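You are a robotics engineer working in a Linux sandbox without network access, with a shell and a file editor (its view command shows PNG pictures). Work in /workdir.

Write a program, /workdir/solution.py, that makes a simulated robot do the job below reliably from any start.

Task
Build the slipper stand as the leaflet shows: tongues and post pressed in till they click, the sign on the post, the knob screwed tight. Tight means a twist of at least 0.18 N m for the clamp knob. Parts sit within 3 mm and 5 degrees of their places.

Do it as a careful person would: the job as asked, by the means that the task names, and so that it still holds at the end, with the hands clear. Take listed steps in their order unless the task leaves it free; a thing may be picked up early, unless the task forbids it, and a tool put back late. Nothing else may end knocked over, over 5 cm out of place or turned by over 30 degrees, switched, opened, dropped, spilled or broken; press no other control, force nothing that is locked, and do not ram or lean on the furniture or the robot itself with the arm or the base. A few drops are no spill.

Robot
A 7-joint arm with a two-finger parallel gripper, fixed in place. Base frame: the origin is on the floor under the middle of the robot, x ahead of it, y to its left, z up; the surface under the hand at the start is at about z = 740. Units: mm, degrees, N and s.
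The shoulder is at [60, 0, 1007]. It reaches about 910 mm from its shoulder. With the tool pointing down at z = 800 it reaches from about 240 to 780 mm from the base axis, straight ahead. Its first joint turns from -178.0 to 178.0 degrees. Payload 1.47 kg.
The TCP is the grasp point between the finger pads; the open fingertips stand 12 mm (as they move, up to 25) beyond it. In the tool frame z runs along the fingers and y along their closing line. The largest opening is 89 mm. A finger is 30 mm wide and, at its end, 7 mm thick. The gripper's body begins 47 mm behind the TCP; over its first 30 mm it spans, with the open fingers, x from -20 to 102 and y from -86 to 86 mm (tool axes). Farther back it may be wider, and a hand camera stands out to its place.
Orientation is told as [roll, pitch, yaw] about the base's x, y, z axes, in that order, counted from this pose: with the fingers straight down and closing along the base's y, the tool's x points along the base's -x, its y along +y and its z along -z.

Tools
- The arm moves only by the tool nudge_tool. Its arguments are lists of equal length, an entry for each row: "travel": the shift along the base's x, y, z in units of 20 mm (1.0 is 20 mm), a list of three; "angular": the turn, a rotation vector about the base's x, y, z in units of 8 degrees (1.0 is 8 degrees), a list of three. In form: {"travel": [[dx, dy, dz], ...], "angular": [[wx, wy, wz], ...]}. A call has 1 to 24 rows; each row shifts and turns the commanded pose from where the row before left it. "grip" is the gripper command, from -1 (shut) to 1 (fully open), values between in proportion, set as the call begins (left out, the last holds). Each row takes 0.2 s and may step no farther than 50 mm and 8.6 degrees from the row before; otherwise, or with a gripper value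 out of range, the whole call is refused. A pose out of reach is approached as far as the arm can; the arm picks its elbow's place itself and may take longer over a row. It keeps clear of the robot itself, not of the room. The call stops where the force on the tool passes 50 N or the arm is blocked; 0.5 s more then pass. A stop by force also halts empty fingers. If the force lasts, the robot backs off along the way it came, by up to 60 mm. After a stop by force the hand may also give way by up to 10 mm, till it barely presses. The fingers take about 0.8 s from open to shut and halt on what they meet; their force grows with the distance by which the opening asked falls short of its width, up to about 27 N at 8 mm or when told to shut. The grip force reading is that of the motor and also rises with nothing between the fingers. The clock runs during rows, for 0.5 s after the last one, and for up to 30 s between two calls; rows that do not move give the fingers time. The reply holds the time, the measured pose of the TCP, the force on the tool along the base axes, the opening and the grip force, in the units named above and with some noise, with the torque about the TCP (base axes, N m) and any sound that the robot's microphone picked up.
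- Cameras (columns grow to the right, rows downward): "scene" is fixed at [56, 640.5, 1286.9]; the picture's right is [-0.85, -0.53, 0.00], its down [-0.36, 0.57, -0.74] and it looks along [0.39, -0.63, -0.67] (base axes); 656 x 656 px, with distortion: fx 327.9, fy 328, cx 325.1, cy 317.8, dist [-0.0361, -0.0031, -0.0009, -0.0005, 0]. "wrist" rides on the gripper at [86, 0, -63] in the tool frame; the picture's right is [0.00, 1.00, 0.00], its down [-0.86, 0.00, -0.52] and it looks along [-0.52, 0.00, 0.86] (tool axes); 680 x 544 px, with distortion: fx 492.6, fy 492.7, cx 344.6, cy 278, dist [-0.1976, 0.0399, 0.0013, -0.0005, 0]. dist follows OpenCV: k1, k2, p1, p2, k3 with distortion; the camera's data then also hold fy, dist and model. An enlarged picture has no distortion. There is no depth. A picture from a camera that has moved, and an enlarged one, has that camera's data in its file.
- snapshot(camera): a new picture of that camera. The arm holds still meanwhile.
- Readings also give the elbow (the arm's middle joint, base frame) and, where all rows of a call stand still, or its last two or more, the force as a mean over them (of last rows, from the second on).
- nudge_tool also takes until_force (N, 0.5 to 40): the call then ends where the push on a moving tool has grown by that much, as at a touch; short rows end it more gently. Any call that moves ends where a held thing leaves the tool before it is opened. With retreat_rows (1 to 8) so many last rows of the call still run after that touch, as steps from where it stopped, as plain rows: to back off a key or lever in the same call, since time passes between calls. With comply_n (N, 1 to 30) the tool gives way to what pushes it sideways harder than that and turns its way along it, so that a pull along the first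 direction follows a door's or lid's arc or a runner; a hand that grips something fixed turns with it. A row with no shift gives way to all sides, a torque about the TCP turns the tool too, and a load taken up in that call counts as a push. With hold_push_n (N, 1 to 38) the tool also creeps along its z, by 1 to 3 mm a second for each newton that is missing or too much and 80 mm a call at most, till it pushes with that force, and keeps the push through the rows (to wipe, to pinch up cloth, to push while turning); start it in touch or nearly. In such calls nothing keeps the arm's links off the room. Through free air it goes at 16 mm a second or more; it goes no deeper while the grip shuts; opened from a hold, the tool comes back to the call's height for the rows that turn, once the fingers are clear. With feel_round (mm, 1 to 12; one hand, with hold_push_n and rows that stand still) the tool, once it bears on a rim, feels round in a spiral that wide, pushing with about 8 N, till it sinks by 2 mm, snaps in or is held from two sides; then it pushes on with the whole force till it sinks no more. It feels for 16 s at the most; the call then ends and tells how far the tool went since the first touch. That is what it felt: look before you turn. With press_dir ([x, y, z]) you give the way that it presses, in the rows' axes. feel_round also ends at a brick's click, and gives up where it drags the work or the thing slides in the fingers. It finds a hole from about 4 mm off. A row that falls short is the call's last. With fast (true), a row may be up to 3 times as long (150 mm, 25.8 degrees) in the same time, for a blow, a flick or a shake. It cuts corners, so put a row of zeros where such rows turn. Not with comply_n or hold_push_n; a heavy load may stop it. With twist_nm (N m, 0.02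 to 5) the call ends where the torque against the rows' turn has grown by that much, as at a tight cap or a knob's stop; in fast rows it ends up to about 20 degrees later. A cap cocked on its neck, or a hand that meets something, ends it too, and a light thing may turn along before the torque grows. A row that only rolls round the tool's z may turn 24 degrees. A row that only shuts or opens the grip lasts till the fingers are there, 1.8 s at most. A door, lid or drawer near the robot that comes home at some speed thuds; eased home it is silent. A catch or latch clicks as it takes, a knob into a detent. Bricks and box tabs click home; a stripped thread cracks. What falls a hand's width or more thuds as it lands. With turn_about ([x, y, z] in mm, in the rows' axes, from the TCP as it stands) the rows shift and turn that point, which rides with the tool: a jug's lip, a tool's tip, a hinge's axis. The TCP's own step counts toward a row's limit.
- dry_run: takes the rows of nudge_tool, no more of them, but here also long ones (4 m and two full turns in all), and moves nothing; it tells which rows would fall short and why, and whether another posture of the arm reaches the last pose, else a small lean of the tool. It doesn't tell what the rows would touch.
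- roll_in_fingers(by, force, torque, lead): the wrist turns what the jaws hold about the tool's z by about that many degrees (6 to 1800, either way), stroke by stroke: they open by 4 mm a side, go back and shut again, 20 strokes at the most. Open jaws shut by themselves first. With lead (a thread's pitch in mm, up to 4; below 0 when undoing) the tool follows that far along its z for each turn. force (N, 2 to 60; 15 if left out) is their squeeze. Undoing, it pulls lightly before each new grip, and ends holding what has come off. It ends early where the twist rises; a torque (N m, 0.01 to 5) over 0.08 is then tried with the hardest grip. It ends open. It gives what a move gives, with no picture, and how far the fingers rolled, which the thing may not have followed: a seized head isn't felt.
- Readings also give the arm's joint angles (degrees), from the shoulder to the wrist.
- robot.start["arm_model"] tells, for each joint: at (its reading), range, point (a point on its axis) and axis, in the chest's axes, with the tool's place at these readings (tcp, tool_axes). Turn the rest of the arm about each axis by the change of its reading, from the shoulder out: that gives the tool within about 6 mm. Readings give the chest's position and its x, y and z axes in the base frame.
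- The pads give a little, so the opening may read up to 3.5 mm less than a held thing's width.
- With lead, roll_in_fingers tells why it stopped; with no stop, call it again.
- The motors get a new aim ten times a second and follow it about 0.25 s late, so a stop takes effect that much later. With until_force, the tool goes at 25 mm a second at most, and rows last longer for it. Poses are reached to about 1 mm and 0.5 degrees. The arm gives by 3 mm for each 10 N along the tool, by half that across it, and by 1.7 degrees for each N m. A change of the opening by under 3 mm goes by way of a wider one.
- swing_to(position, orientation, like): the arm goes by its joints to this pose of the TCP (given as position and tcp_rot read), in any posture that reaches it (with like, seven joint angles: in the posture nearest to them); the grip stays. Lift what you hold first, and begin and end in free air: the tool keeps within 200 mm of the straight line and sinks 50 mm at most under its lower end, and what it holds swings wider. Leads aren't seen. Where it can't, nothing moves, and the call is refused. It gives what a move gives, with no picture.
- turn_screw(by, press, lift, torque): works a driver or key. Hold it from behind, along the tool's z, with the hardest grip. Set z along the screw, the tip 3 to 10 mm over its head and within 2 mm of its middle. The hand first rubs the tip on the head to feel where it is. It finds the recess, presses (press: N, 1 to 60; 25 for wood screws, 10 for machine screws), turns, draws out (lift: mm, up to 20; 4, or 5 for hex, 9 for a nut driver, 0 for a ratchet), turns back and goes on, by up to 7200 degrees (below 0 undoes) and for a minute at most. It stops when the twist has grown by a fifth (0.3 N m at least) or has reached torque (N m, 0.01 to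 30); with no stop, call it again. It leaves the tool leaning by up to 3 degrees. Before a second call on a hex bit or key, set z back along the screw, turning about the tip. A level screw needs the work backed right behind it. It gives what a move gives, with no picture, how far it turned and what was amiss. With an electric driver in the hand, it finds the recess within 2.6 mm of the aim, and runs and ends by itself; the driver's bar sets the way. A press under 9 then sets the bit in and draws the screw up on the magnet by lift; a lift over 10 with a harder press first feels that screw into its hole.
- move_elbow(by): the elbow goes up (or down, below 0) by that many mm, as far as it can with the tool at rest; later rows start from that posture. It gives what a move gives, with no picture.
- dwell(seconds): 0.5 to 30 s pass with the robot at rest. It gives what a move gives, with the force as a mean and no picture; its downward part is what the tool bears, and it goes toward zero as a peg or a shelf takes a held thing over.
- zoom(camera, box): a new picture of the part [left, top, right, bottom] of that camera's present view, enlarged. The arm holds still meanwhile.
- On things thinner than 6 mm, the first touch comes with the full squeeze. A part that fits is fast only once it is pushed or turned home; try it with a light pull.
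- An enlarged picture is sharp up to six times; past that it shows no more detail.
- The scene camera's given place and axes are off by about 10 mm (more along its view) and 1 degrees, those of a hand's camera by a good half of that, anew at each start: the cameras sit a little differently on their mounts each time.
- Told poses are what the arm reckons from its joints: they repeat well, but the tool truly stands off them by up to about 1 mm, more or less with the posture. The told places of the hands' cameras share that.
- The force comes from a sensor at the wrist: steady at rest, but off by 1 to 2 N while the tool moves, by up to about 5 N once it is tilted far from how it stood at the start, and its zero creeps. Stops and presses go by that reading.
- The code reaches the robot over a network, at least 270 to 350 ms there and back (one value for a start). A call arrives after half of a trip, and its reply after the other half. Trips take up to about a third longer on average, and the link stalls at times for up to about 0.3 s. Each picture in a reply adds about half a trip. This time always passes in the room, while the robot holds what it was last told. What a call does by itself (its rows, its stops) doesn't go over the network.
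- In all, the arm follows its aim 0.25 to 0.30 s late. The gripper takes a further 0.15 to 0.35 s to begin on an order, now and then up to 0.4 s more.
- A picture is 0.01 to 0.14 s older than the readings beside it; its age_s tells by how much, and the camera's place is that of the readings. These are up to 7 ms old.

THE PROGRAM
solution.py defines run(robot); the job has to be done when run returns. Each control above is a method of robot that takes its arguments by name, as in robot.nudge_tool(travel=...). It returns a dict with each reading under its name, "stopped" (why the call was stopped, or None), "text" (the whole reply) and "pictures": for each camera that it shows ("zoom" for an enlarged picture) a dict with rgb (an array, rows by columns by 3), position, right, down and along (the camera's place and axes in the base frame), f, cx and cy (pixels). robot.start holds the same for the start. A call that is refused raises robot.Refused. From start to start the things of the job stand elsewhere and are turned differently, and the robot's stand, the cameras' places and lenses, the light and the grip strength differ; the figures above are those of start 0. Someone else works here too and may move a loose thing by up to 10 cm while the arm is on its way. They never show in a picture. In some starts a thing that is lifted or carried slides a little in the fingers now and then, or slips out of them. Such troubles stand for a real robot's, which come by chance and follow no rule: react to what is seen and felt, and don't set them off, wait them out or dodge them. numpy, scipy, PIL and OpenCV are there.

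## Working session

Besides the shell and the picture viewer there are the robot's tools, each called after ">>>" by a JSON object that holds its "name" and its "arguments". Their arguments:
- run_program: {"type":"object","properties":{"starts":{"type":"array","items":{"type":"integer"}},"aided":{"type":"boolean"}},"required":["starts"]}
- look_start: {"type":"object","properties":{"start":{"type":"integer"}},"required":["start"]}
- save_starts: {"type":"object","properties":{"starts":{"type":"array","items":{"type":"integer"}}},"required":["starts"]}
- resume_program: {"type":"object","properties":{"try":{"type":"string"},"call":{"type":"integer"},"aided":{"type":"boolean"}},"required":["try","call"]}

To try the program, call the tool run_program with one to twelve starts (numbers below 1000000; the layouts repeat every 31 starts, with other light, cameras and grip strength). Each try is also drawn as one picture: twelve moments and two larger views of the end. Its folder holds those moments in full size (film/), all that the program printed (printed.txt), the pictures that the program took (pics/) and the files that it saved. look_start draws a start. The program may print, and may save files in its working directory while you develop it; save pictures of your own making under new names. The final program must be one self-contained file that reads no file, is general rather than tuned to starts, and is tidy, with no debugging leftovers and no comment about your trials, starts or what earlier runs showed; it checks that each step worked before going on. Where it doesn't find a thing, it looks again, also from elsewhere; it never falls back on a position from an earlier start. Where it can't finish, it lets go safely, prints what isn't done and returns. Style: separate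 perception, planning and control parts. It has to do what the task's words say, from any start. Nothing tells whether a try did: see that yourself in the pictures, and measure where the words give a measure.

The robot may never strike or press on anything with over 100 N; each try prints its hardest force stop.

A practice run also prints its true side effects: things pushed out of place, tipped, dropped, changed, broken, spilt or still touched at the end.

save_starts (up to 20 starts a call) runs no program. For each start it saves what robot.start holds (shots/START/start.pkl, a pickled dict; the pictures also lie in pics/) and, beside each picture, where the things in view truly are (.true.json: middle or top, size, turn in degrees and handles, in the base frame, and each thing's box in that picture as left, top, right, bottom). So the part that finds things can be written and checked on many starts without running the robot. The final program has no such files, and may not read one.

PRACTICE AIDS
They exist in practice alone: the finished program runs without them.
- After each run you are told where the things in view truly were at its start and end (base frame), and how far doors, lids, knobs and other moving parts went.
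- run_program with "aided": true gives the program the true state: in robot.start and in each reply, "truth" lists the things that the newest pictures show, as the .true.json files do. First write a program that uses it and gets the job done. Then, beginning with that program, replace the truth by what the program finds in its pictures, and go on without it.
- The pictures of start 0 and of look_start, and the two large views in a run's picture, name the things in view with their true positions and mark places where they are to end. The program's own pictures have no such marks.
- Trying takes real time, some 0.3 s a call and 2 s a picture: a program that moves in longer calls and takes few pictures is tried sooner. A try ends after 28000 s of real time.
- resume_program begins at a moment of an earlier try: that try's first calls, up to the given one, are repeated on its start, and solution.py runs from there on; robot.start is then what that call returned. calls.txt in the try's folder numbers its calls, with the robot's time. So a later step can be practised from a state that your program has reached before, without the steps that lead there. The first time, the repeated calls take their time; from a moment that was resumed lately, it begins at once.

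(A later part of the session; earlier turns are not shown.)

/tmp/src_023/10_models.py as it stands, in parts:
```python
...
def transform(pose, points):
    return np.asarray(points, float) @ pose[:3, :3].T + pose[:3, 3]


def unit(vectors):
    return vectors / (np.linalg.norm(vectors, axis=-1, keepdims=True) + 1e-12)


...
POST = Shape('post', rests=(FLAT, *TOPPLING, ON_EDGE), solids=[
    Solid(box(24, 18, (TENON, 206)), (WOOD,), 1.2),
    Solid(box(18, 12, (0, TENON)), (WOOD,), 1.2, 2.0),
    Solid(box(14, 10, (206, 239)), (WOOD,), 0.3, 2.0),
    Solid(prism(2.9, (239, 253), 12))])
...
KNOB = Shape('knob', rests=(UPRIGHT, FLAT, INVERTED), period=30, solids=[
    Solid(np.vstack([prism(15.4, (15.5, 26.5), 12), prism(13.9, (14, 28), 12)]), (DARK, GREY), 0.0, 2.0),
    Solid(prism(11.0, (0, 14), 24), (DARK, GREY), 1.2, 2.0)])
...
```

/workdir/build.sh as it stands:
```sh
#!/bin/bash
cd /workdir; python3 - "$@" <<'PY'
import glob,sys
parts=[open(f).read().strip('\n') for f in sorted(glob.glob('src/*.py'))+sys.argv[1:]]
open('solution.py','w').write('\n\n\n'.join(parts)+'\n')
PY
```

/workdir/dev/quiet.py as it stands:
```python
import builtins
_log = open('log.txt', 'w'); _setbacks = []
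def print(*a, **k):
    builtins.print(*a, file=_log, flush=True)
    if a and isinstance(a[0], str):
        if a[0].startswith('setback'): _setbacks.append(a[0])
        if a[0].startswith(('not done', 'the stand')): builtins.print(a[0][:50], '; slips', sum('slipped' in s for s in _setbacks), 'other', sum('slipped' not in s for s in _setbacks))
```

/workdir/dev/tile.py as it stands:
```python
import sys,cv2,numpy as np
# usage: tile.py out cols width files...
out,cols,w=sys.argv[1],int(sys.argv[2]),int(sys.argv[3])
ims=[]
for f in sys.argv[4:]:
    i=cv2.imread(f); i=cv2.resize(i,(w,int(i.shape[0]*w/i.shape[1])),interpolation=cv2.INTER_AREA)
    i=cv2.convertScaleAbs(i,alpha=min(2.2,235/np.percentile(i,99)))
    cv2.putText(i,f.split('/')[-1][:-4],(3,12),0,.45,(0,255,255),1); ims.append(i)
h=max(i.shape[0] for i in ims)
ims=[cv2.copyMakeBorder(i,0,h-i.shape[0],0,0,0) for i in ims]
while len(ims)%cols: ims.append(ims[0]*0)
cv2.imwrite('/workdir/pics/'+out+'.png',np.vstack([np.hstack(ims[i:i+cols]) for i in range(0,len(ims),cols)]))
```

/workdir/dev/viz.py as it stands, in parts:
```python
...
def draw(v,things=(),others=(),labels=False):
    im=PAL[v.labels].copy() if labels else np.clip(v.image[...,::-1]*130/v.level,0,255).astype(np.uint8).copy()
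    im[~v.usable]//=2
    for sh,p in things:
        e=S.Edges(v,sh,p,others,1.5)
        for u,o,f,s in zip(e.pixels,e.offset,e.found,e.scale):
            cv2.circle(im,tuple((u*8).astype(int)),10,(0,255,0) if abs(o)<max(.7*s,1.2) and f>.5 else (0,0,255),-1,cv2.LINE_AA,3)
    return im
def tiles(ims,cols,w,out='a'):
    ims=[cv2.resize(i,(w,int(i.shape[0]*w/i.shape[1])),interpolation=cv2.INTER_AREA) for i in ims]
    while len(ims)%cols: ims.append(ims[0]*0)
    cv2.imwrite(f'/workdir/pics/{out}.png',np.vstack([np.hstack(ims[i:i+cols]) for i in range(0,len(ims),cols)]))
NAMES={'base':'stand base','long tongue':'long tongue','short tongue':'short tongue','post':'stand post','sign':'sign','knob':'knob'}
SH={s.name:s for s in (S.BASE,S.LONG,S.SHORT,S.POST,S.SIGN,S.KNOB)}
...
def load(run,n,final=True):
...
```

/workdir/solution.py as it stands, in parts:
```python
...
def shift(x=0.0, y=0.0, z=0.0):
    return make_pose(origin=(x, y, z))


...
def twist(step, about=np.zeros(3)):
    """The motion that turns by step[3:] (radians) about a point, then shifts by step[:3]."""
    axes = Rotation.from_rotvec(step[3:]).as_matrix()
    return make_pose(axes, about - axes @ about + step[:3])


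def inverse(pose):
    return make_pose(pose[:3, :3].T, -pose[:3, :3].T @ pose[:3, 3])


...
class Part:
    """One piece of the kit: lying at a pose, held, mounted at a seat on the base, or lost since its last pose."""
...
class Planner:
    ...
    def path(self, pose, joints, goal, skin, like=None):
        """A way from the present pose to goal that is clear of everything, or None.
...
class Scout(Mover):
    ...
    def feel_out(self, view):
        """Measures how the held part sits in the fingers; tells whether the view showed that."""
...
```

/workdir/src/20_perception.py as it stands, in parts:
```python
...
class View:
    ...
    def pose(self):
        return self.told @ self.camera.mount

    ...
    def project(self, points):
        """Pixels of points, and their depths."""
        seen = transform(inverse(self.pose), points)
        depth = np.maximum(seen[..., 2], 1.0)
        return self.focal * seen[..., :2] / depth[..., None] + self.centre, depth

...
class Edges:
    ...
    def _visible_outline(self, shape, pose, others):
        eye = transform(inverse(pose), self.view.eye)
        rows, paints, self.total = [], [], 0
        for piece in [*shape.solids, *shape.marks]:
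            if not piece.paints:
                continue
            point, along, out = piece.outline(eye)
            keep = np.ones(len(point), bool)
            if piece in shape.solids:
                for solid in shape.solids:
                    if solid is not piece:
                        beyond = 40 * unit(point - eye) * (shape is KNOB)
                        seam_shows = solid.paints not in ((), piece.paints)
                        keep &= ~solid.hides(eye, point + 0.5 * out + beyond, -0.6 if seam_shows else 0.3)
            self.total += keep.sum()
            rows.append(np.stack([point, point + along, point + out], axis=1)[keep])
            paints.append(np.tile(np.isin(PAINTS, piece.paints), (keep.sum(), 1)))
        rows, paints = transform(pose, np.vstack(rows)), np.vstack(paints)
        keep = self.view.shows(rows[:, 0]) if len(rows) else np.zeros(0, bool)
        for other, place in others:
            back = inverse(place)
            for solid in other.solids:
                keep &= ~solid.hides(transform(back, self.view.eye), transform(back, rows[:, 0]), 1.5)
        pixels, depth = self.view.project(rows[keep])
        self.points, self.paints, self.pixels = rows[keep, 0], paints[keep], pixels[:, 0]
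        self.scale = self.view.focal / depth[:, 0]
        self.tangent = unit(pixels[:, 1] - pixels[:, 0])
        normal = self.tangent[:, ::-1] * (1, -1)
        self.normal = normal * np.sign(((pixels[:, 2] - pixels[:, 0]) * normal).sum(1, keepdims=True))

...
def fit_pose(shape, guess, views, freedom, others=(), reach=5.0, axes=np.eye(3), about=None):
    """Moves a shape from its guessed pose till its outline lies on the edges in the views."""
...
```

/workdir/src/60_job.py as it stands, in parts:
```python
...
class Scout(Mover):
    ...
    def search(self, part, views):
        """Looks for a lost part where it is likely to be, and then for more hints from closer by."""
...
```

```bash
cd /workdir && python3 - <<'E'
import glob,re
calls=[l.split() for l in open('runs/034_start2027/calls.txt')]
snaps=[int(c[0]) for c in calls if c[-1]=='snapshot']
pics=sorted(glob.glob('runs/034_start2027/pics/*_wrist.png'),key=lambda p:int(re.search(r'(\d+)_wrist',p).group(1)))[1:]
print(len(snaps),len(pics))
for s,p in zip(snaps,pics):
    if 120<s<280: print(s,p[-13:-10],end='; ')
print()
print(' '.join(f"{c[0]}:{c[1]}{c[-1][:3]}" for c in calls[150:270]))
E
./build.sh dev/hooks.py dev/quiet.py
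```

```text
101 101
122 149; 124 152; 127 156; 138 168; 140 170; 145 176; 152 183; 162 194; 165 198; 167 200; 169 202; 172 205; 174 207; 180 214; 183 217; 186 220; 188 223; 192 227; 206 242; 208 244; 210 247; 216 253; 222 259; 228 266; 234 272; 236 274; 245 284; 248 287; 250 289; 252 291; 255 295; 257 297; 260 300; 264 304; 266 306; 268 308; 271 311; 273 314; 276 317; 
151:337.8swi 152:338.2sna 153:340.4nud 154:343.1nud 155:345.4nud 156:348.4nud 157:350.1nud 158:353.8nud 159:356.6swi 160:358.8swi 161:360.2swi 162:360.6sna 163:362.8swi 164:364.2swi 165:364.6sna 166:367.6swi 167:368.0sna 168:371.1swi 169:371.5sna 170:374.3swi 171:375.9swi 172:376.2sna 173:378.8swi 174:379.1sna 175:387.5swi 176:389.8swi 177:392.0swi 178:394.2swi 179:396.0swi 180:396.4sna 181:398.9swi 182:401.0swi 183:401.3sna 184:404.2swi 185:406.4swi 186:406.8sna 187:410.2swi 188:410.6sna 189:422.9nud 190:424.8swi 191:426.7swi 192:427.1sna 193:429.2nud 194:432.0nud 195:433.7nud 196:436.4nud 197:438.6swi 198:440.0swi 199:441.5swi 200:443.5swi 201:445.4swi 202:447.3swi 203:448.7swi 204:450.0swi 205:451.1swi 206:451.5sna 207:454.1nud 208:454.5sna 209:456.8nud 210:457.2sna 211:460.9nud 212:462.1nud 213:463.8nud 214:466.5nud 215:468.2nud 216:468.6sna 217:472.6nud 218:473.9nud 219:475.6nud 220:478.3nud 221:480.0nud 222:480.4sna 223:484.2nud 224:485.5nud 225:487.1nud 226:489.8nud 227:491.6nud 228:491.9sna 229:495.7nud 230:497.1nud 231:498.8nud 232:501.5nud 233:503.2nud 234:503.6sna 235:505.8nud 236:506.1sna 237:510.3nud 238:511.5nud 239:513.3nud 240:516.0nud 241:519.8nud 242:521.7swi 243:524.7swi 244:526.2swi 245:526.5sna 246:528.5swi 247:530.7swi 248:531.1sna 249:533.4swi 250:533.8sna 251:536.0swi 252:536.4sna 253:539.1swi 254:540.5swi 255:540.9sna 256:543.5swi 257:543.9sna 258:548.5nud 259:551.0swi 260:551.3sna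 261:554.1swi 262:555.3swi 263:556.6swi 264:556.9sna 265:559.5swi 266:560.0sna 267:562.5swi 268:562.8sna 269:565.5swi 270:567.1swi
```

View /workdir/runs/034_start2027/film.png

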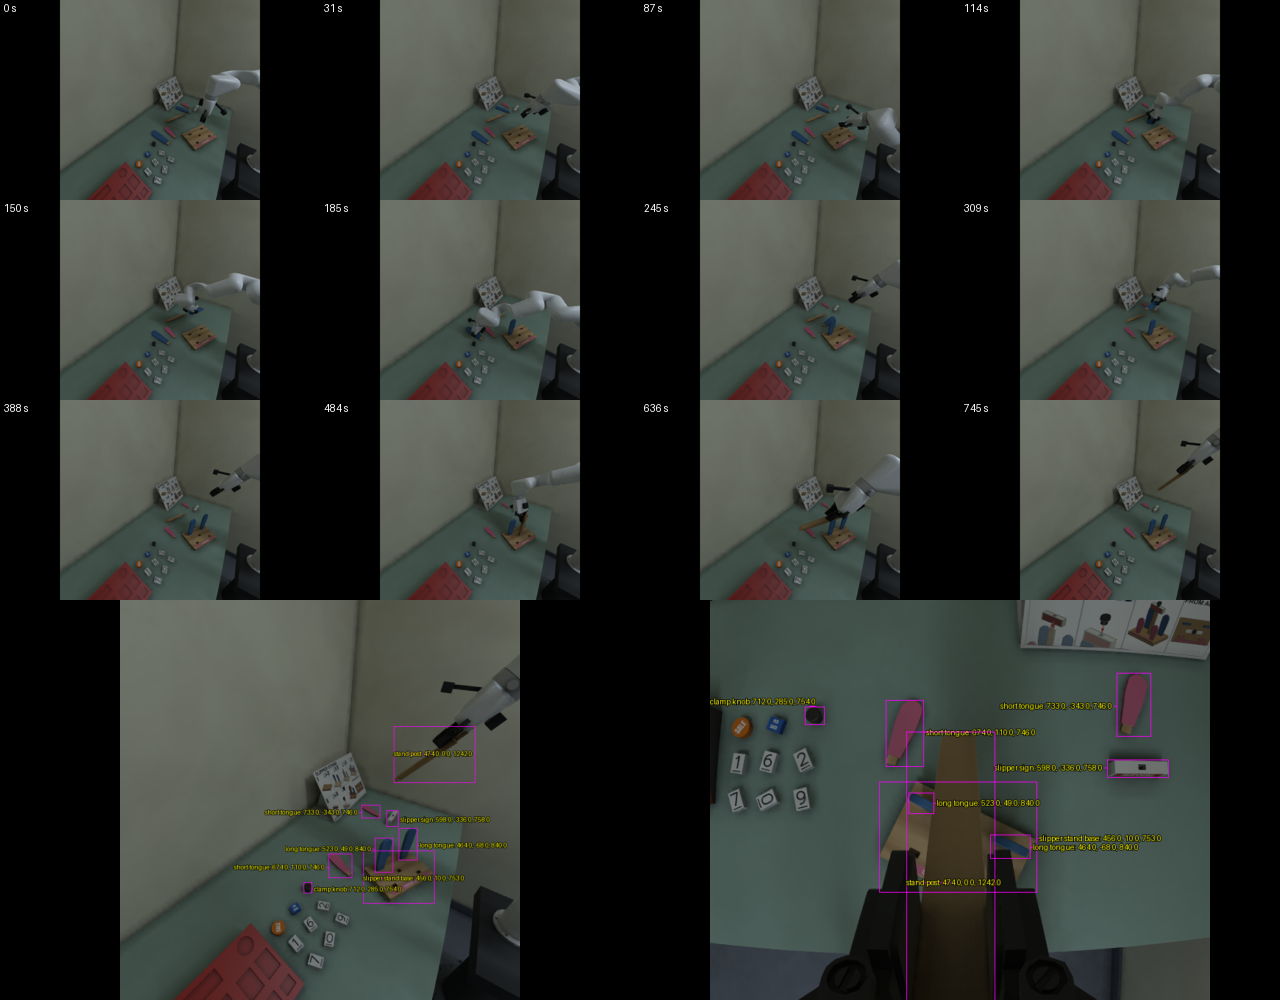

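```bash
cd /workdir && P=runs/034_start2027/pics; python3 dev/tile.py p2027 3 520 $P/227_wrist.png $P/242_wrist.png $P/247_wrist.png $P/253_wrist.png $P/266_wrist.png $P/274_wrist.png
```

```text
(no output)
```

View /workdir/pics/p2027.png

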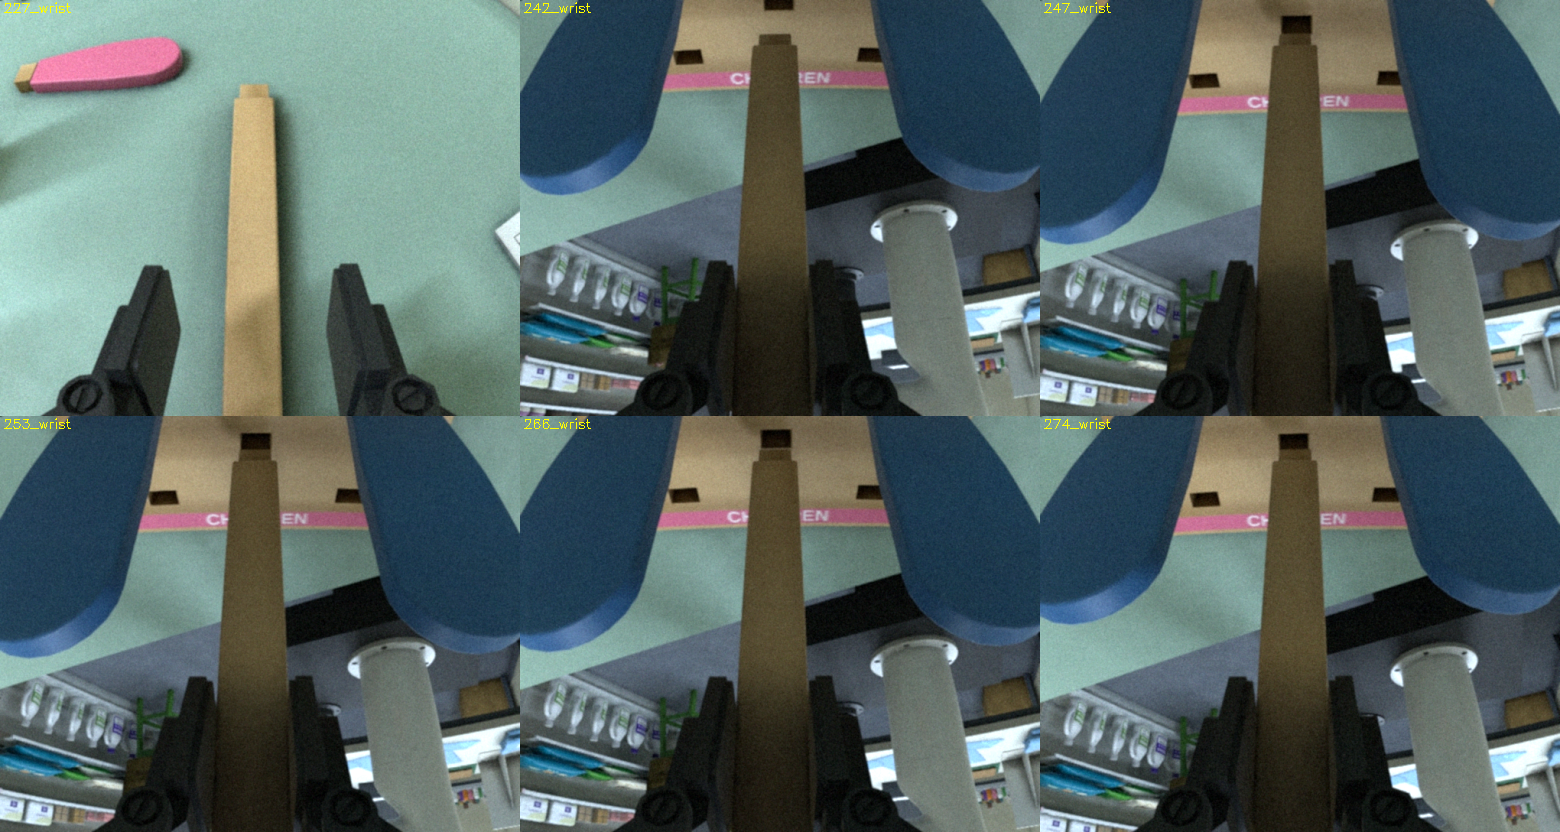

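>>> {"name": "run_program", "arguments": {"starts": [2027], "aided": true}}

```text
start 2027: the program ran to its end; ended at 754 s after 301 calls; force stops 0; side effects: none; picture: runs/035_start2027/film.png
truly, at the start (base frame, mm): slipper stand base middle [456.0, 10.0, 753.0], turned -117.0 degrees; slipper sign middle [598.0, -336.0, 758.0], turned -90.0 degrees; short tongue middle [733.0, -343.0, 746.0], turned -110.0 degrees; short tongue middle [674.0, 110.0, 746.0], turned -111.0 degrees; long tongue middle [712.0, 204.0, 746.0], turned -94.0 degrees; long tongue middle [720.0, -245.0, 746.0], turned -90.0 degrees; stand post middle [715.0, -84.0, 749.0], turned 155.0 degrees; clamp knob middle [712.0, 285.0, 754.0], turned -17.0 degrees; small nine tile middle [550.0, 305.0, 749.0], turned -78.0 degrees; small two tile middle [625.0, 305.0, 749.0], turned -65.0 degrees; small zero tile middle [550.0, 380.0, 749.0], turned -155.0 degrees; small six tile middle [625.0, 380.0, 749.0], turned -105.0 degrees
truly, at the end (base frame, mm): slipper stand base middle [456.0, 10.0, 753.0], turned -117.0 degrees; slipper sign middle [456.0, 10.0, 974.0], turned -118.0 degrees; short tongue middle [389.0, -30.0, 815.0], turned -117.0 degrees; short tongue middle [449.0, 87.0, 815.0], turned -116.0 degrees; long tongue middle [464.0, -68.0, 840.0], turned 64.0 degrees; long tongue middle [523.0, 49.0, 840.0], turned 63.0 degrees; stand post middle [456.0, 10.0, 876.0], turned 64.0 degrees; clamp knob middle [456.0, 10.0, 1006.0], turned -64.0 degrees
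the stand is built ; slips 0 other 0
```

```bash
cd /workdir && grep -n "^==" runs/035_start2027/log.txt; ls runs/035_start2027/s*.pkl; cat dev/run_c.py | head -30; sed -n 80,120p dev/hooks.py; L=runs/035_start2027/log.txt; a=$(grep -n "== mount post" $L | head -1 | cut -d: -f1); sed -n "${a},$((a+60))p" $L | grep -v swing0 | cut -c1-230
```

```text
41:== mount long tongue at call 29
77:== plug  at call 57
96:== mount long tongue at call 70
129:== plug  at call 97
150:== mount post at call 112
164:== plug  at call 123
226:== mount short tongue at call 151
262:== plug  at call 178
286:== mount short tongue at call 196
323:== plug  at call 227
355:== mount sign at call 245
370:== hang_sign  at call 257
393:== mount knob at call 271
406:== start_knob  at call 281
429:== tighten  at call 290
runs/035_start2027/s029.pkl
runs/035_start2027/s057.pkl
runs/035_start2027/s070.pkl
runs/035_start2027/s097.pkl
runs/035_start2027/s112.pkl
runs/035_start2027/s123.pkl
runs/035_start2027/s151.pkl
runs/035_start2027/s178.pkl
runs/035_start2027/s196.pkl
runs/035_start2027/s227.pkl
runs/035_start2027/s245.pkl
runs/035_start2027/s257.pkl
runs/035_start2027/s271.pkl
runs/035_start2027/s281.pkl
runs/035_start2027/s290.pkl
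def run(robot):
    b = Builder(robot)
    b.get_bearings(); save_state(b)
    import sys; sys.stdout.flush()
    return r
Builder.inspect = _checked_inspect
== mount post at call 112
  taking 0.5s (array([   0.  ,  -18.5 ,  172.17, -110.4 ,  110.4 ,   29.58]), np.float64(50.0), np.float64(2.2), None)
   #113 nudge1 {'grip': 0.12612612612612617} t: 229.3 [517.2, -93.8, 921.1] [0.7, -42.5, 153.1] mf: [1.21, -1.07, 1.73] w: 49.9 g: 0.0 q: [-16.2, 39.0, 0.8, 71.7, 7.0, 111.2, 11.3] 
   #119 snap
  fit sight post d [ 0.03  0.    1.2   0.   -0.03  0.  ] seen 0.71 agree 1.00
   #120 nudge4  t: 241.1 [696.8, -126.0, 798.9] [-0.1, 59.9, -115.2] mf: [-0.45, -0.47, 1.56] w: 49.9 g: 0.1 q: [-30.0, 53.7, 2.4, 78.8, 63.3, 71.4, -128.9] 
   #121 nudge10 {'until_force': 5} t: 244.0 [696.9, -125.6, 767.7] [-0.1, 59.9, -115.2] mf: [-0.45, -0.42, 1.61] w: 49.9 g: 0.2 q: [-30.2, 57.6, 2.9, 77.1, 63.5, 70.2, -130.8] 
   #122 nudge1 {'grip': -1.0} t: 246.9 [696.9, -125.8, 767.7] [0.0, 59.9, -115.4] mf: [-0.54, -0.38, 1.76] w: 23.9 g: 28.3 q: [-30.2, 57.5, 2.9, 77.3, 63.7, 69.9, -130.8] 
   #123 nudge8 {'until_force': 12} t: 249.5 [696.7, -126.0, 797.1] [-0.1, 59.9, -115.4] mf: [-0.52, -0.37, 0.88] w: 23.9 g: 28.5 q: [-30.3, 53.7, 2.9, 79.1, 63.1, 70.8, -129.0] 
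== plug  at call 123
   #133 snap
  fit feel_out post d [ 0.76  8.93 -7.81  2.68 -0.25  0.1 ] seen 0.56 agree 0.81
  fit feel_out post d [ 0.78  9.11 -8.02  2.74 -0.26  0.11] seen 0.56 agree 0.81
  fit feel_out post d [ -0.79  11.66 -17.24   2.27   0.36  -0.1 ] seen 0.56 agree 0.59
  fit feel_out post d [ 0.95 -2.94  4.5  -0.28 -0.4   0.  ] seen 0.53 agree 0.88
  fit feel_out post d [  0.4   31.91 -15.93   8.38  -0.08  -0.14] seen 0.59 agree 0.53
  fit feel_out post d [ 0.86 -8.15  8.75 -0.57 -0.35 -0.07] seen 0.52 agree 0.64
  fit feel_out post d [ 2.51 37.41  4.5  10.94 -1.02 -0.1 ] seen 0.49 agree 0.61
  fit feel_out post d [-1.27 -2.94  2.5   2.25  0.53 -0.17] seen 0.51 agree 0.50
  fit check_base base d [-0.    0.39 -0.04  0.    0.   -0.  ] seen 0.29 agree 0.95
   #134 nudge4 {'until_force': 8} t: 267.6 [474.6, 0.8, 954.1] [0.0, -27.3, 153.2] mf: [1.02, -0.48, 0.4] w: 23.9 g: 27.7 q: [-5.5, 11.0, -0.1, 104.7, 9.6, 90.1, 19.1] 
   #135 snap
  fit feel_out post d [ 0.32  3.11 -3.84  1.22 -0.   -0.19] seen 0.56 agree 0.82
  fit feel_out post d [ 0.31  3.1  -3.81  1.21  0.   -0.19] seen 0.56 agree 0.82
  fit feel_out post d [  0.82   8.53 -10.58   1.13  -0.23   0.  ] seen 0.65 agree 0.54
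  fit feel_out post d [ 0.64 -8.48  8.31 -1.52 -0.23 -0.14] seen 0.54 agree 0.87
  fit feel_out post d [ 1.37 25.06 -5.61  6.81 -0.46 -0.07] seen 0.62 agree 0.54
  fit feel_out post d [-0.48 -3.98  5.05  1.84  0.27 -0.35] seen 0.53 agree 0.54
  fit feel_out post d [ 1.86 40.48 -1.08 11.28 -0.66 -0.05] seen 0.54 agree 0.58
  fit feel_out post d [-2.13 -5.39  3.25  1.69  0.88 -0.38] seen 0.54 agree 0.50
  fit check_base base d [-0.1  -0.35 -0.06  0.   -0.   -0.01] seen 0.29 agree 0.95
   #136 nudge4 {'until_force': 8} t: 270.1 [473.4, 1.6, 958.2] [0.1, -26.0, 153.1] mf: [0.97, -0.56, 0.3] w: 23.9 g: 27.5 q: [-5.2, 9.5, 0.0, 105.7, 9.2, 89.2, 19.6] 
   #137 snap
  fit feel_out post d [ 0.1   0.93 -1.47  0.48  0.01 -0.01] seen 0.57 agree 0.84
  fit feel_out post d [ 0.09  0.91 -1.46  0.47  0.02 -0.  ] seen 0.57 agree 0.84
  fit feel_out post d [  0.43  10.14 -13.21   1.9   -0.12   0.04] seen 0.66 agree 0.56
  fit feel_out post d [ 0.62 -9.65  9.3  -1.86 -0.27  0.01] seen 0.53 agree 0.84
  fit feel_out post d [ 1.12 23.23 -8.09  5.86 -0.43  0.01] seen 0.61 agree 0.55
  fit feel_out post d [-0.92 -7.85  3.3   0.25  0.41 -0.21] seen 0.55 agree 0.58
  fit feel_out post d [ 1.55 38.21  1.58 10.64 -0.59 -0.01] seen 0.54 agree 0.54
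  fit feel_out post d [-2.82 -4.26  1.23  1.92  1.08 -0.27] seen 0.54 agree 0.49
  fit check_base base d [-0.06 -0.16 -0.01  0.    0.    0.06] seen 0.29 agree 0.94
   #138 nudge12 {'until_force': 6.0} t: 274.4 [473.3, 1.8, 935.1] [0.2, -26.0, 153.1] force: [0.9, -0.5, 0.4] w: 23.9 g: 27.8 q: [-5.2, 10.6, 0.0, 108.2, 9.3, 85.7, 19.1] 
   #139 nudge2 {'until_force': 13.0} t: 275.6 [473.1, 1.7, 931.5] [0.2, -26.0, 153.1] force: [1.1, -0.4, 0.4] w: 23.9 g: 27.3 q: [-5.1, 10.8, 0.0, 108.6, 9.3, 85.2, 19.0] 
   #140 nudge4  t: 277.3 [472.9, 1.9, 934.2] [0.1, -26.0, 153.1] mf: [0.9, -0.42, 0.27] w: 23.9 g: 27.8 q: [-5.1, 10.5, 0.0, 108.4, 9.3, 85.5, 19.1] 
   #141 nudge10 {'until_force': 8} t: 280.3 [472.9, 2.1, 959.8] [0.1, -26.0, 153.1] mf: [0.8, -0.34, 0.29] w: 23.9 g: 27.5 q: [-5.2, 9.4, 0.0, 105.6, 9.2, 89.4, 19.6] 
   #142 nudge4 {'until_force': 8} t: 282.0 [472.8, 1.6, 959.0] [0.4, -25.6, 153.0] mf: [0.8, -0.29, 0.32] w: 23.9 g: 28.3 q: [-5.1, 9.1, 0.0, 106.0, 8.9, 88.9, 19.8] 
```

```bash
cd /workdir && L=runs/035_start2027/log.txt; sed -n "203,226p" $L | grep -v swing0 | cut -c1-230; cd dev; cat t_feel.py; cat > t_p1.py <<'E'
from viz import *
ims=[]
for n in (133,135,137,143):
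    try: v=load('35_2027',n)
    except Exception as e: print(e); continue
    t=[t for t in v.d['truth'] if 'post' in t['name']][0]; p=v.load[0][1]; print(n,t,S.transform(p,S.POST.middle))
    u=v.project(p[:3,3])[0].astype(int)
    raw=draw(v); im=draw(v,v.load)
    ims+= [x[max(u[1]-60,0):max(u[1]-60,0)+140,u[0]-70:u[0]+70] for x in (raw,im)]
tiles(ims[::2]+ims[1::2],4,380)
E
OMP_NUM_THREADS=1 python3 t_p1.py
```

```text
  fit feel_out post d [ 1.55 38.21  1.58 10.64 -0.59 -0.01] seen 0.54 agree 0.54
  fit feel_out post d [-2.82 -4.26  1.23  1.92  1.08 -0.27] seen 0.54 agree 0.49
  fit check_base base d [-0.06 -0.16 -0.01  0.    0.    0.06] seen 0.29 agree 0.94
   #138 nudge12 {'until_force': 6.0} t: 274.4 [473.3, 1.8, 935.1] [0.2, -26.0, 153.1] force: [0.9, -0.5, 0.4] w: 23.9 g: 27.8 q: [-5.2, 10.6, 0.0, 108.2, 9.3, 85.7, 19.1] 
   #139 nudge2 {'until_force': 13.0} t: 275.6 [473.1, 1.7, 931.5] [0.2, -26.0, 153.1] force: [1.1, -0.4, 0.4] w: 23.9 g: 27.3 q: [-5.1, 10.8, 0.0, 108.6, 9.3, 85.2, 19.0] 
   #140 nudge4  t: 277.3 [472.9, 1.9, 934.2] [0.1, -26.0, 153.1] mf: [0.9, -0.42, 0.27] w: 23.9 g: 27.8 q: [-5.1, 10.5, 0.0, 108.4, 9.3, 85.5, 19.1] 
   #141 nudge10 {'until_force': 8} t: 280.3 [472.9, 2.1, 959.8] [0.1, -26.0, 153.1] mf: [0.8, -0.34, 0.29] w: 23.9 g: 27.5 q: [-5.2, 9.4, 0.0, 105.6, 9.2, 89.4, 19.6] 
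   #142 nudge4 {'until_force': 8} t: 282.0 [472.8, 1.6, 959.0] [0.4, -25.6, 153.0] mf: [0.8, -0.29, 0.32] w: 23.9 g: 28.3 q: [-5.1, 9.1, 0.0, 106.0, 8.9, 88.9, 19.8] 
   #143 snap
  fit feel_out post d [ 0.48  0.02 -0.76  0.32 -0.07 -0.14] seen 0.57 agree 0.88
  fit feel_out post d [ 0.54  1.24  8.26  0.94 -0.1  -0.17] seen 0.56 agree 1.00
  fit check_base base d [-0.06  0.45 -0.01  0.   -0.   -0.07] seen 0.31 agree 0.94
   #144 nudge4 {'until_force': 8} t: 284.5 [472.3, 2.2, 952.2] [0.3, -24.7, 153.5] mf: [0.91, -0.33, 0.23] w: 23.9 g: 28.3 q: [-4.9, 8.6, 0.1, 107.7, 8.6, 86.9, 19.5] 
   #145 snap
  fit feel_out post d [-0.47 -0.97  1.45 -0.55  0.1   0.18] seen 0.55 agree 0.98
  fit check_base base d [ 0.17  0.04 -0.08  0.    0.    0.09] seen 0.30 agree 0.95
   #146 nudge13 {'until_force': 6.0} t: 288.7 [469.6, 4.0, 925.9] [0.3, -24.7, 153.5] force: [0.9, -0.4, 1.0] w: 23.9 g: 27.8 q: [-4.7, 9.5, 0.2, 111.0, 8.8, 82.7, 19.1] 
   #147 nudge2 {'until_force': 13.0} t: 290.1 [471.8, 2.1, 924.3] [0.1, -24.6, 153.5] force: [3.9, -3.6, 3.4] w: 23.9 g: 27.8 q: [-4.8, 9.8, 0.1, 110.8, 8.8, 82.5, 18.8] heard: snap 
   #148 nudge1 {'grip': -0.10135135135135132} t: 291.9 [471.9, 2.0, 924.3] [0.1, -24.6, 153.5] mf: [0.83, -0.37, 0.9] w: 40.0 g: 0.0 q: [-4.9, 9.9, 0.1, 110.8, 8.8, 82.5, 18.8] 
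   #151 snap
  fit refine_seat post d [ 0.12  0.25 -0.1  -0.48 -0.12  0.29] seen 0.79 agree 0.98
== mount short tongue at call 151
from viz import *
import re,os,scipy.linalg as L
def cases():
    out=[]
    for d in sorted(glob.glob('/workdir/runs/02[0-9]_start*')):
        f=d+'/log.txt'
        if not os.path.exists(f): continue
        ls=open(f).read().split('\n'); r=d.split('/')[-1].replace('_start','_')
        for a,b in zip(ls,ls[1:]):
            m=re.match(r'   #(\d+) snap',a)
            if m and 'fit feel_out' in b and os.path.exists(f'{d}/v{int(m[1]):03d}.pkl'): out.append((r,int(m[1]),b.split()[2]))
    return out
class F(S.Scout):
    def __init__(s,v): s.held=S.Part(SH[v.d['held']]); s.in_hand=v.d['in_hand'].copy()
def weakest(v,sh,pose):
    e=S.Edges(v,sh,pose,(),1.5)
    if not len(e.points): return 0
    a=(np.abs(e.offset)<np.maximum(.7*e.scale,1.2))*e.found
    return L.eigh((e.normal.T*a)@e.normal,e.normal.T@e.normal+2*np.eye(2))[0][0]
def one(c):
    v=load(c[0],c[1]); f=F(v); ok=f.feel_out(v); sh=f.held.shape; pose=v.tool@f.in_hand
    fit=S.Fit(pose,[S.Edges(v,sh,pose,(),1.5)])
    return c,ok,f.in_hand,S.gap(f.in_hand,v.d['in_hand']),fit.agreement,weakest(v,sh,pose)
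if __name__=='__main__':
    from multiprocessing import Pool
    cs=cases()
    with Pool(2) as P: R=P.map(one,cs,4)
    pickle.dump(R,open(sys.argv[1],'wb'))
    for n in ('long','short','post','sign','knob'):
        rs=[r for r in R if r[0][2]==n]; print(n,len(rs),sum(not r[1] for r in rs),np.histogram([r[5] for r in rs],np.arange(0,1.01,.1))[0])
133 {'name': 'stand post', 'centre': [455.0, 11.0, 928.0], 'size': [24.0, 18.0, 253.0], 'yaw': 63.0, 'tilt': 4, 'foot_top_z': [801.0, 1054.0]} [457.58   9.9  928.27]
135 {'name': 'stand post', 'centre': [457.0, 9.0, 907.0], 'size': [24.0, 18.0, 253.0], 'yaw': 63.0, 'tilt': 1, 'foot_top_z': [780.0, 1034.0]} [457.77   9.54 899.53]
137 {'name': 'stand post', 'centre': [457.0, 10.0, 911.0], 'size': [24.0, 18.0, 253.0], 'yaw': 63.0, 'tilt': 0, 'foot_top_z': [784.0, 1037.0]} [457.49  10.15 899.33]
143 {'name': 'stand post', 'centre': [457.0, 9.0, 911.0], 'size': [24.0, 18.0, 253.0], 'yaw': 63.0, 'tilt': 1, 'foot_top_z': [785.0, 1038.0]} [457.32   9.75 898.53]
```

View /workdir/pics/a.png

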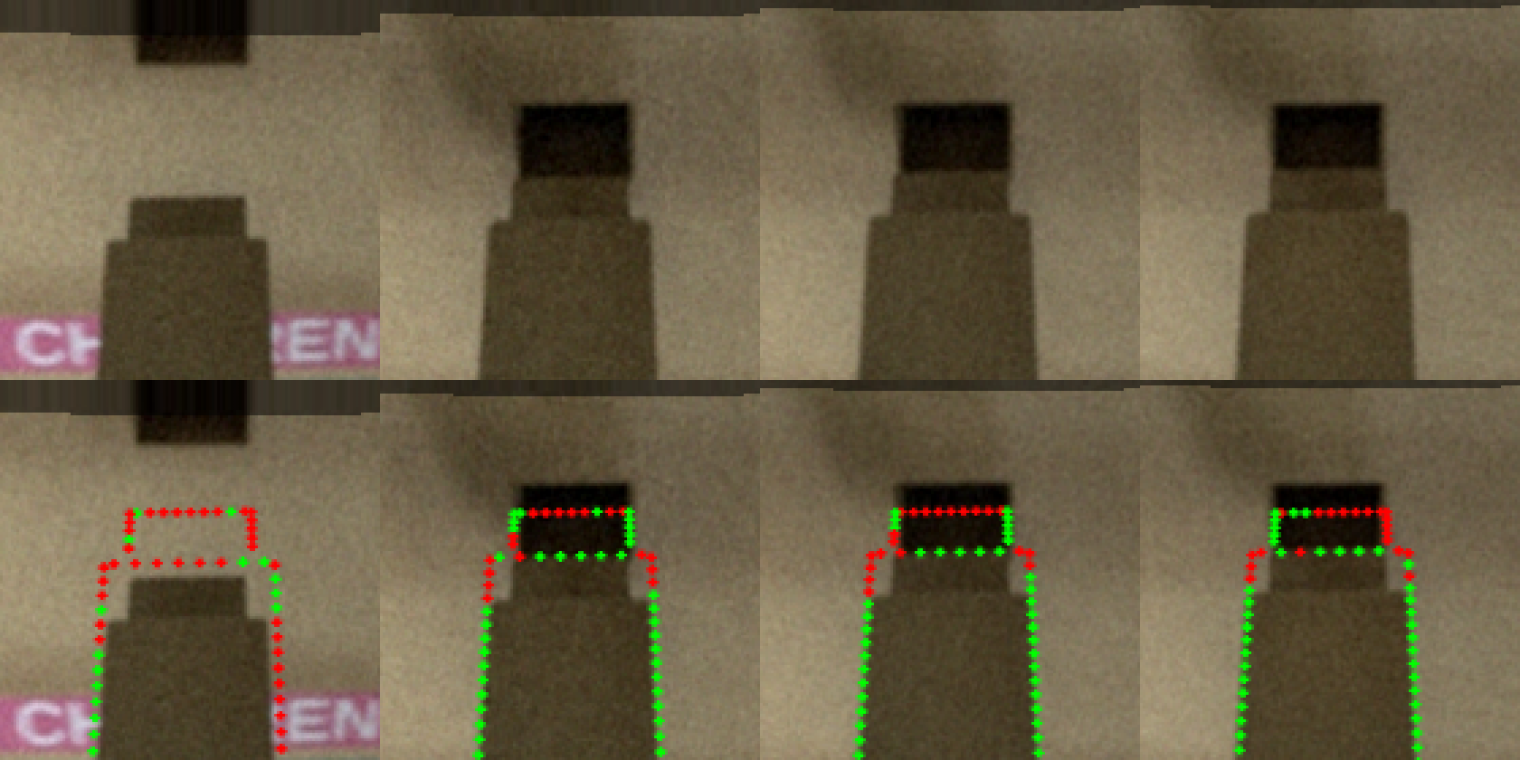

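```bash
cd /workdir && ./build.sh && cp solution.py /tmp/sol_before_feel.py && cd dev && cat > t_feel3.py <<'E'
# in-hand fit against truth, from logged and from disturbed starting guesses
from viz import *
import re,os,time
def cases():
    out=[]
    for d in sorted(glob.glob('/workdir/runs/029_*')+glob.glob('/workdir/runs/03[0-9]_*')):
        f=d+'/log.txt'
        if not os.path.exists(f): continue
        ls=open(f).read().split('\n'); r=d.split('/')[-1].replace('_start','_')
        for a,b in zip(ls,ls[1:]):
            m=re.match(r'   #(\d+) snap',a)
            if m and 'fit feel_out' in b and b.split()[2] in ('long','short','post') and os.path.exists(f'{d}/v{int(m[1]):03d}.pkl'): out.append((r,int(m[1]),b.split()[2]))
    return out
class F(S.Scout):
    def __init__(s,v,ih): s.held=S.Part(SH[v.d['held']]); s.in_hand=ih.copy()
def err(v,ih):
    sh=SH[v.d['held']]; m=S.transform(v.tool@ih,sh.middle)
    T=[t for t in v.d['truth'] or () if NAMES[sh.name] in t['name']]
    if not T: return np.nan
    t=min(T,key=lambda t:np.linalg.norm(m-t['centre'])); e=np.linalg.norm(m-t['centre'])
    return e if e<60 else np.nan
def one(c):
    v=load(c[0],c[1]); rnd=np.random.default_rng(c[1]); out=[]; t0=time.process_time()
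    for k in range(3):
        ih=v.d['in_hand']
        if k:
            pads=np.array([0,0,15.]); ih=S.twist(np.r_[rnd.normal(0,3),0,rnd.normal(0,3),0,np.radians(rnd.normal(0,5)),0],pads)@ih
        f=F(v,ih); ok=f.feel_out(v); out.append((ok,err(v,f.in_hand),f.in_hand))
    up=(v.tool@v.d['in_hand'])[2,2]>.8
    return c,up,out,(time.process_time()-t0)/3
if __name__=='__main__':
    from multiprocessing import Pool
    cs=cases(); 
    if len(sys.argv)>2: cs=[c for c in cs if c[2] in sys.argv[2:]]
    with Pool(2) as P: R=P.map(one,cs,4)
    pickle.dump(R,open(sys.argv[1],'wb'))
    for n in ('long','short','post'):
        for up in (True,False):
            rs=[r for r in R if r[0][2]==n and r[1]==up]
            if not rs: continue
            e=np.array([[o[1] if o[0] else 99 for o in r[2]] for r in rs]); e=e[np.isfinite(e).all(1)]
            print(n,'upright' if up else 'lying',len(e),'logged: med %.1f >4:%d >7:%d fail %d'%(np.median(e[:,0]),(e[:,0]>4).sum(),(e[:,0]>7).sum(),(e[:,0]==99).sum()),
              '| disturbed(%d): med %.1f >4:%d >7:%d fail %d'%(e[:,1:].size,np.median(e[:,1:]),(e[:,1:]>4).sum(),(e[:,1:]>7).sum(),(e[:,1:]==99).sum()),'t %.2f'%np.mean([r[3] for r in rs]))
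E
time OMP_NUM_THREADS=1 python3 t_feel3.py /tmp/f0.pkl
```

```text
long upright 125 logged: med 2.0 >4:5 >7:0 fail 0 | disturbed(250): med 2.0 >4:10 >7:1 fail 0 t 0.03
long lying 62 logged: med 1.6 >4:2 >7:0 fail 0 | disturbed(124): med 1.7 >4:8 >7:2 fail 0 t 0.02
short upright 121 logged: med 2.1 >4:3 >7:0 fail 0 | disturbed(242): med 2.1 >4:6 >7:0 fail 0 t 0.02
short lying 59 logged: med 1.9 >4:1 >7:0 fail 0 | disturbed(118): med 1.9 >4:5 >7:0 fail 0 t 0.05
post upright 63 logged: med 1.7 >4:4 >7:3 fail 0 | disturbed(126): med 1.7 >4:4 >7:1 fail 0 t 0.05
post lying 19 logged: med 2.4 >4:3 >7:0 fail 0 | disturbed(38): med 2.7 >4:11 >7:3 fail 0 t 0.12
real	0m41.678s
user	1m13.038s
sys	0m8.402s
```

```bash
cd /workdir && python3 - <<'E'
def sub(path, a, b):
    s=open(path).read(); assert s.count(a)==1,(path,a,s.count(a)); open(path,'w').write(s.replace(a,b))
sub('src/20_perception.py',"""                        beyond = 40 * unit(point - eye) * (shape is KNOB)
""","""                        beyond = 40 * unit(point - eye) * (solid.paints == piece.paints)
""")
E
./build.sh; cd dev; OMP_NUM_THREADS=1 python3 t_feel3.py /tmp/f1.pkl post; python3 - <<'E'
import pickle,numpy as np
for f in ('/tmp/f0.pkl','/tmp/f1.pkl'):
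    print(f)
    for c,up,o,t in pickle.load(open(f,'rb')):
        if max(x[1] for x in o)>4 and (c[2]=='post' or up): print('  ',c,up,[round(float(x[1]),1) for x in o])
E
```

```text
post upright 63 logged: med 1.8 >4:4 >7:2 fail 0 | disturbed(126): med 1.9 >4:13 >7:6 fail 0 t 0.06
post lying 19 logged: med 2.4 >4:2 >7:1 fail 0 | disturbed(38): med 2.9 >4:11 >7:2 fail 0 t 0.12
/tmp/f0.pkl
   ('029_1015', 127, 'post') False [2.4, 5.8, 2.5]
   ('029_1017', 61, 'long') True [4.8, 4.8, 4.8]
   ('029_1017', 63, 'long') True [4.4, 4.4, 4.5]
   ('029_1017', 102, 'long') True [4.3, 11.5, 4.3]
   ('029_1017', 104, 'long') True [4.2, 4.2, 4.2]
   ('029_1017', 230, 'post') False [3.8, 4.5, 6.7]
   ('029_1017', 361, 'short') True [4.3, 4.6, 4.2]
   ('029_1017', 363, 'short') True [4.6, 4.6, 4.5]
   ('029_1017', 410, 'short') True [4.9, 5.0, 5.0]
   ('030_1023', 140, 'post') False [6.2, 8.4, 8.0]
   ('030_1035', 133, 'post') True [2.2, 1.9, 9.3]
   ('030_1047', 164, 'post') False [4.9, 5.0, 4.7]
   ('033_2012', 107, 'long') True [4.2, 4.1, 4.1]
   ('033_2012', 130, 'post') False [4.5, 4.1, 2.6]
   ('033_2015', 139, 'post') False [2.9, 5.5, 1.8]
   ('033_2017', 140, 'post') False [1.7, 1.6, 9.2]
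   ('033_2019', 298, 'post') False [2.9, 4.1, 1.7]
   ('035_2027', 133, 'post') True [7.7, 1.1, 1.9]
   ('035_2027', 135, 'post') True [11.4, 4.1, 2.1]
   ('035_2027', 137, 'post') True [13.2, 2.6, 2.2]
   ('035_2027', 143, 'post') True [4.4, 4.7, 3.9]
   ('035_2027', 145, 'post') True [3.0, 2.4, 4.3]
/tmp/f1.pkl
   ('029_1015', 127, 'post') False [2.4, 5.8, 2.5]
   ('029_1015', 148, 'post') True [3.2, 6.1, 2.6]
   ('029_1016', 320, 'post') True [1.8, 6.6, 2.0]
   ('029_1017', 230, 'post') False [3.8, 4.4, 6.7]
   ('030_1023', 140, 'post') False [8.3, 8.5, 6.5]
   ('030_1023', 160, 'post') True [1.7, 10.7, 9.9]
   ('030_1032', 145, 'post') True [0.9, 1.0, 8.2]
   ('030_1041', 134, 'post') True [1.6, 7.6, 1.3]
   ('030_1047', 164, 'post') False [4.9, 5.0, 4.7]
   ('030_1047', 186, 'post') True [1.6, 5.9, 1.8]
   ('033_2012', 130, 'post') False [2.5, 4.1, 3.4]
   ('033_2014', 186, 'post') True [2.1, 6.7, 3.0]
   ('033_2015', 139, 'post') False [3.3, 6.1, 1.7]
   ('033_2015', 160, 'post') True [1.7, 11.1, 9.3]
   ('033_2017', 140, 'post') False [1.7, 1.6, 9.2]
   ('033_2019', 298, 'post') False [2.9, 4.1, 1.7]
   ('035_2027', 133, 'post') True [6.2, 0.8, 1.4]
   ('035_2027', 135, 'post') True [14.2, 3.6, 2.1]
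   ('035_2027', 137, 'post') True [16.5, 2.2, 2.4]
   ('035_2027', 143, 'post') True [5.4, 5.6, 4.5]
   ('035_2027', 145, 'post') True [2.6, 1.9, 4.1]
```

```bash
cd /workdir && sed -i 's/ \* (solid.paints == piece.paints)$/ * (shape is KNOB)/' src/20_perception.py && ./build.sh && cmp solution.py /tmp/sol_before_feel.py; cd dev; cat > t_feel4.py <<'E'
from t_feel3 import *
for c in (('35_2027',133),('35_2027',135),('35_2027',137),('35_2027',143)):
    v=load(*c); sh=S.POST; tool=v.tool; pads=S.transform(tool,(0,0,15)); print(c)
    for reach,swing,slide in [(4,0,0),(12,0,0)]+[(8,s,0) for s in (3,-3,6,-6)]+[(6,0,s) for s in (8,-8,16,-16)]:
        guess=S.twist(np.r_[0,0,0,np.radians(swing)*tool[:3,1]],pads)@tool@v.d['in_hand']@S.shift(z=slide)
        fit=S.fit_pose(sh,guess,[v],S.IN_HAND,reach=reach,axes=tool[:3,:3],about=pads)
        print('  ',reach,swing,slide,'ag %.2f weak %.2f err %.1f tilt %.1f'%(fit.agreement,fit.weakest,err(v,S.inverse(tool)@fit.pose),np.degrees(np.arccos(fit.pose[2,2]))))
E
OMP_NUM_THREADS=1 python3 t_feel4.py
```

```text
('35_2027', 133)
   4 0 0 ag 0.81 weak 0.37 err 7.7 tilt 2.8
   12 0 0 ag 0.81 weak 0.37 err 7.9 tilt 2.8
   8 3 0 ag 0.68 weak 0.54 err 17.7 tilt 1.0
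   8 -3 0 ag 0.99 weak 0.76 err 2.3 tilt 4.9
   8 6 0 ag 0.59 weak 0.46 err 18.7 tilt 3.7
   8 -6 0 ag 0.88 weak 0.43 err 6.2 tilt 5.8
   6 0 8 ag 0.95 weak 0.62 err 1.0 tilt 4.0
   6 0 -8 ag 0.71 weak 0.23 err 19.0 tilt 1.1
   6 0 16 ag 0.93 weak 0.45 err 4.3 tilt 2.5
   6 0 -16 ag 0.75 weak 0.51 err 26.4 tilt 0.8
('35_2027', 135)
   4 0 0 ag 0.82 weak 0.40 err 11.4 tilt 1.2
   12 0 0 ag 0.82 weak 0.40 err 11.4 tilt 1.2
   8 3 0 ag 0.70 weak 0.42 err 20.1 tilt 2.4
   8 -3 0 ag 0.98 weak 0.72 err 3.8 tilt 2.5
   8 6 0 ag 0.54 weak 0.20 err 19.7 tilt 4.9
   8 -6 0 ag 0.87 weak 0.41 err 2.9 tilt 4.5
   6 0 8 ag 0.98 weak 0.72 err 2.1 tilt 1.8
   6 0 -8 ag 0.81 weak 0.48 err 19.8 tilt 1.0
   6 0 16 ag 0.96 weak 0.59 err 1.3 tilt 1.1
   6 0 -16 ag 0.71 weak 0.34 err 26.2 tilt 0.5
('35_2027', 137)
   4 0 0 ag 0.84 weak 0.35 err 13.2 tilt 0.4
   12 0 0 ag 0.84 weak 0.34 err 13.1 tilt 0.4
   8 3 0 ag 0.74 weak 0.40 err 23.1 tilt 2.3
   8 -3 0 ag 0.98 weak 0.71 err 5.1 tilt 1.4
   8 6 0 ag 0.56 weak 0.17 err 26.5 tilt 4.2
   8 -6 0 ag 0.84 weak 0.42 err 2.7 tilt 4.1
   6 0 8 ag 0.98 weak 0.70 err 3.2 tilt 0.8
   6 0 -8 ag 0.80 weak 0.43 err 20.9 tilt 0.3
   6 0 16 ag 0.98 weak 0.73 err 1.6 tilt 0.3
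   6 0 -16 ag 0.70 weak 0.43 err 29.1 tilt 0.5
('35_2027', 143)
   4 0 0 ag 0.88 weak 0.41 err 13.3 tilt 0.3
   12 0 0 ag 1.00 weak 0.80 err 4.4 tilt 0.9
   8 3 0 ag 0.67 weak 0.38 err 24.2 tilt 2.1
   8 -3 0 ag 1.00 weak 0.80 err 4.6 tilt 1.0
   8 6 0 ag 0.51 weak 0.10 err 24.3 tilt 4.9
   8 -6 0 ag 0.79 weak 0.51 err 3.7 tilt 4.3
   6 0 8 ag 1.00 weak 0.79 err 2.8 tilt 0.4
   6 0 -8 ag 0.83 weak 0.50 err 20.5 tilt 0.2
   6 0 16 ag 1.00 weak 0.79 err 1.5 tilt 0.2
   6 0 -16 ag 0.67 weak 0.36 err 29.8 tilt 0.3
```

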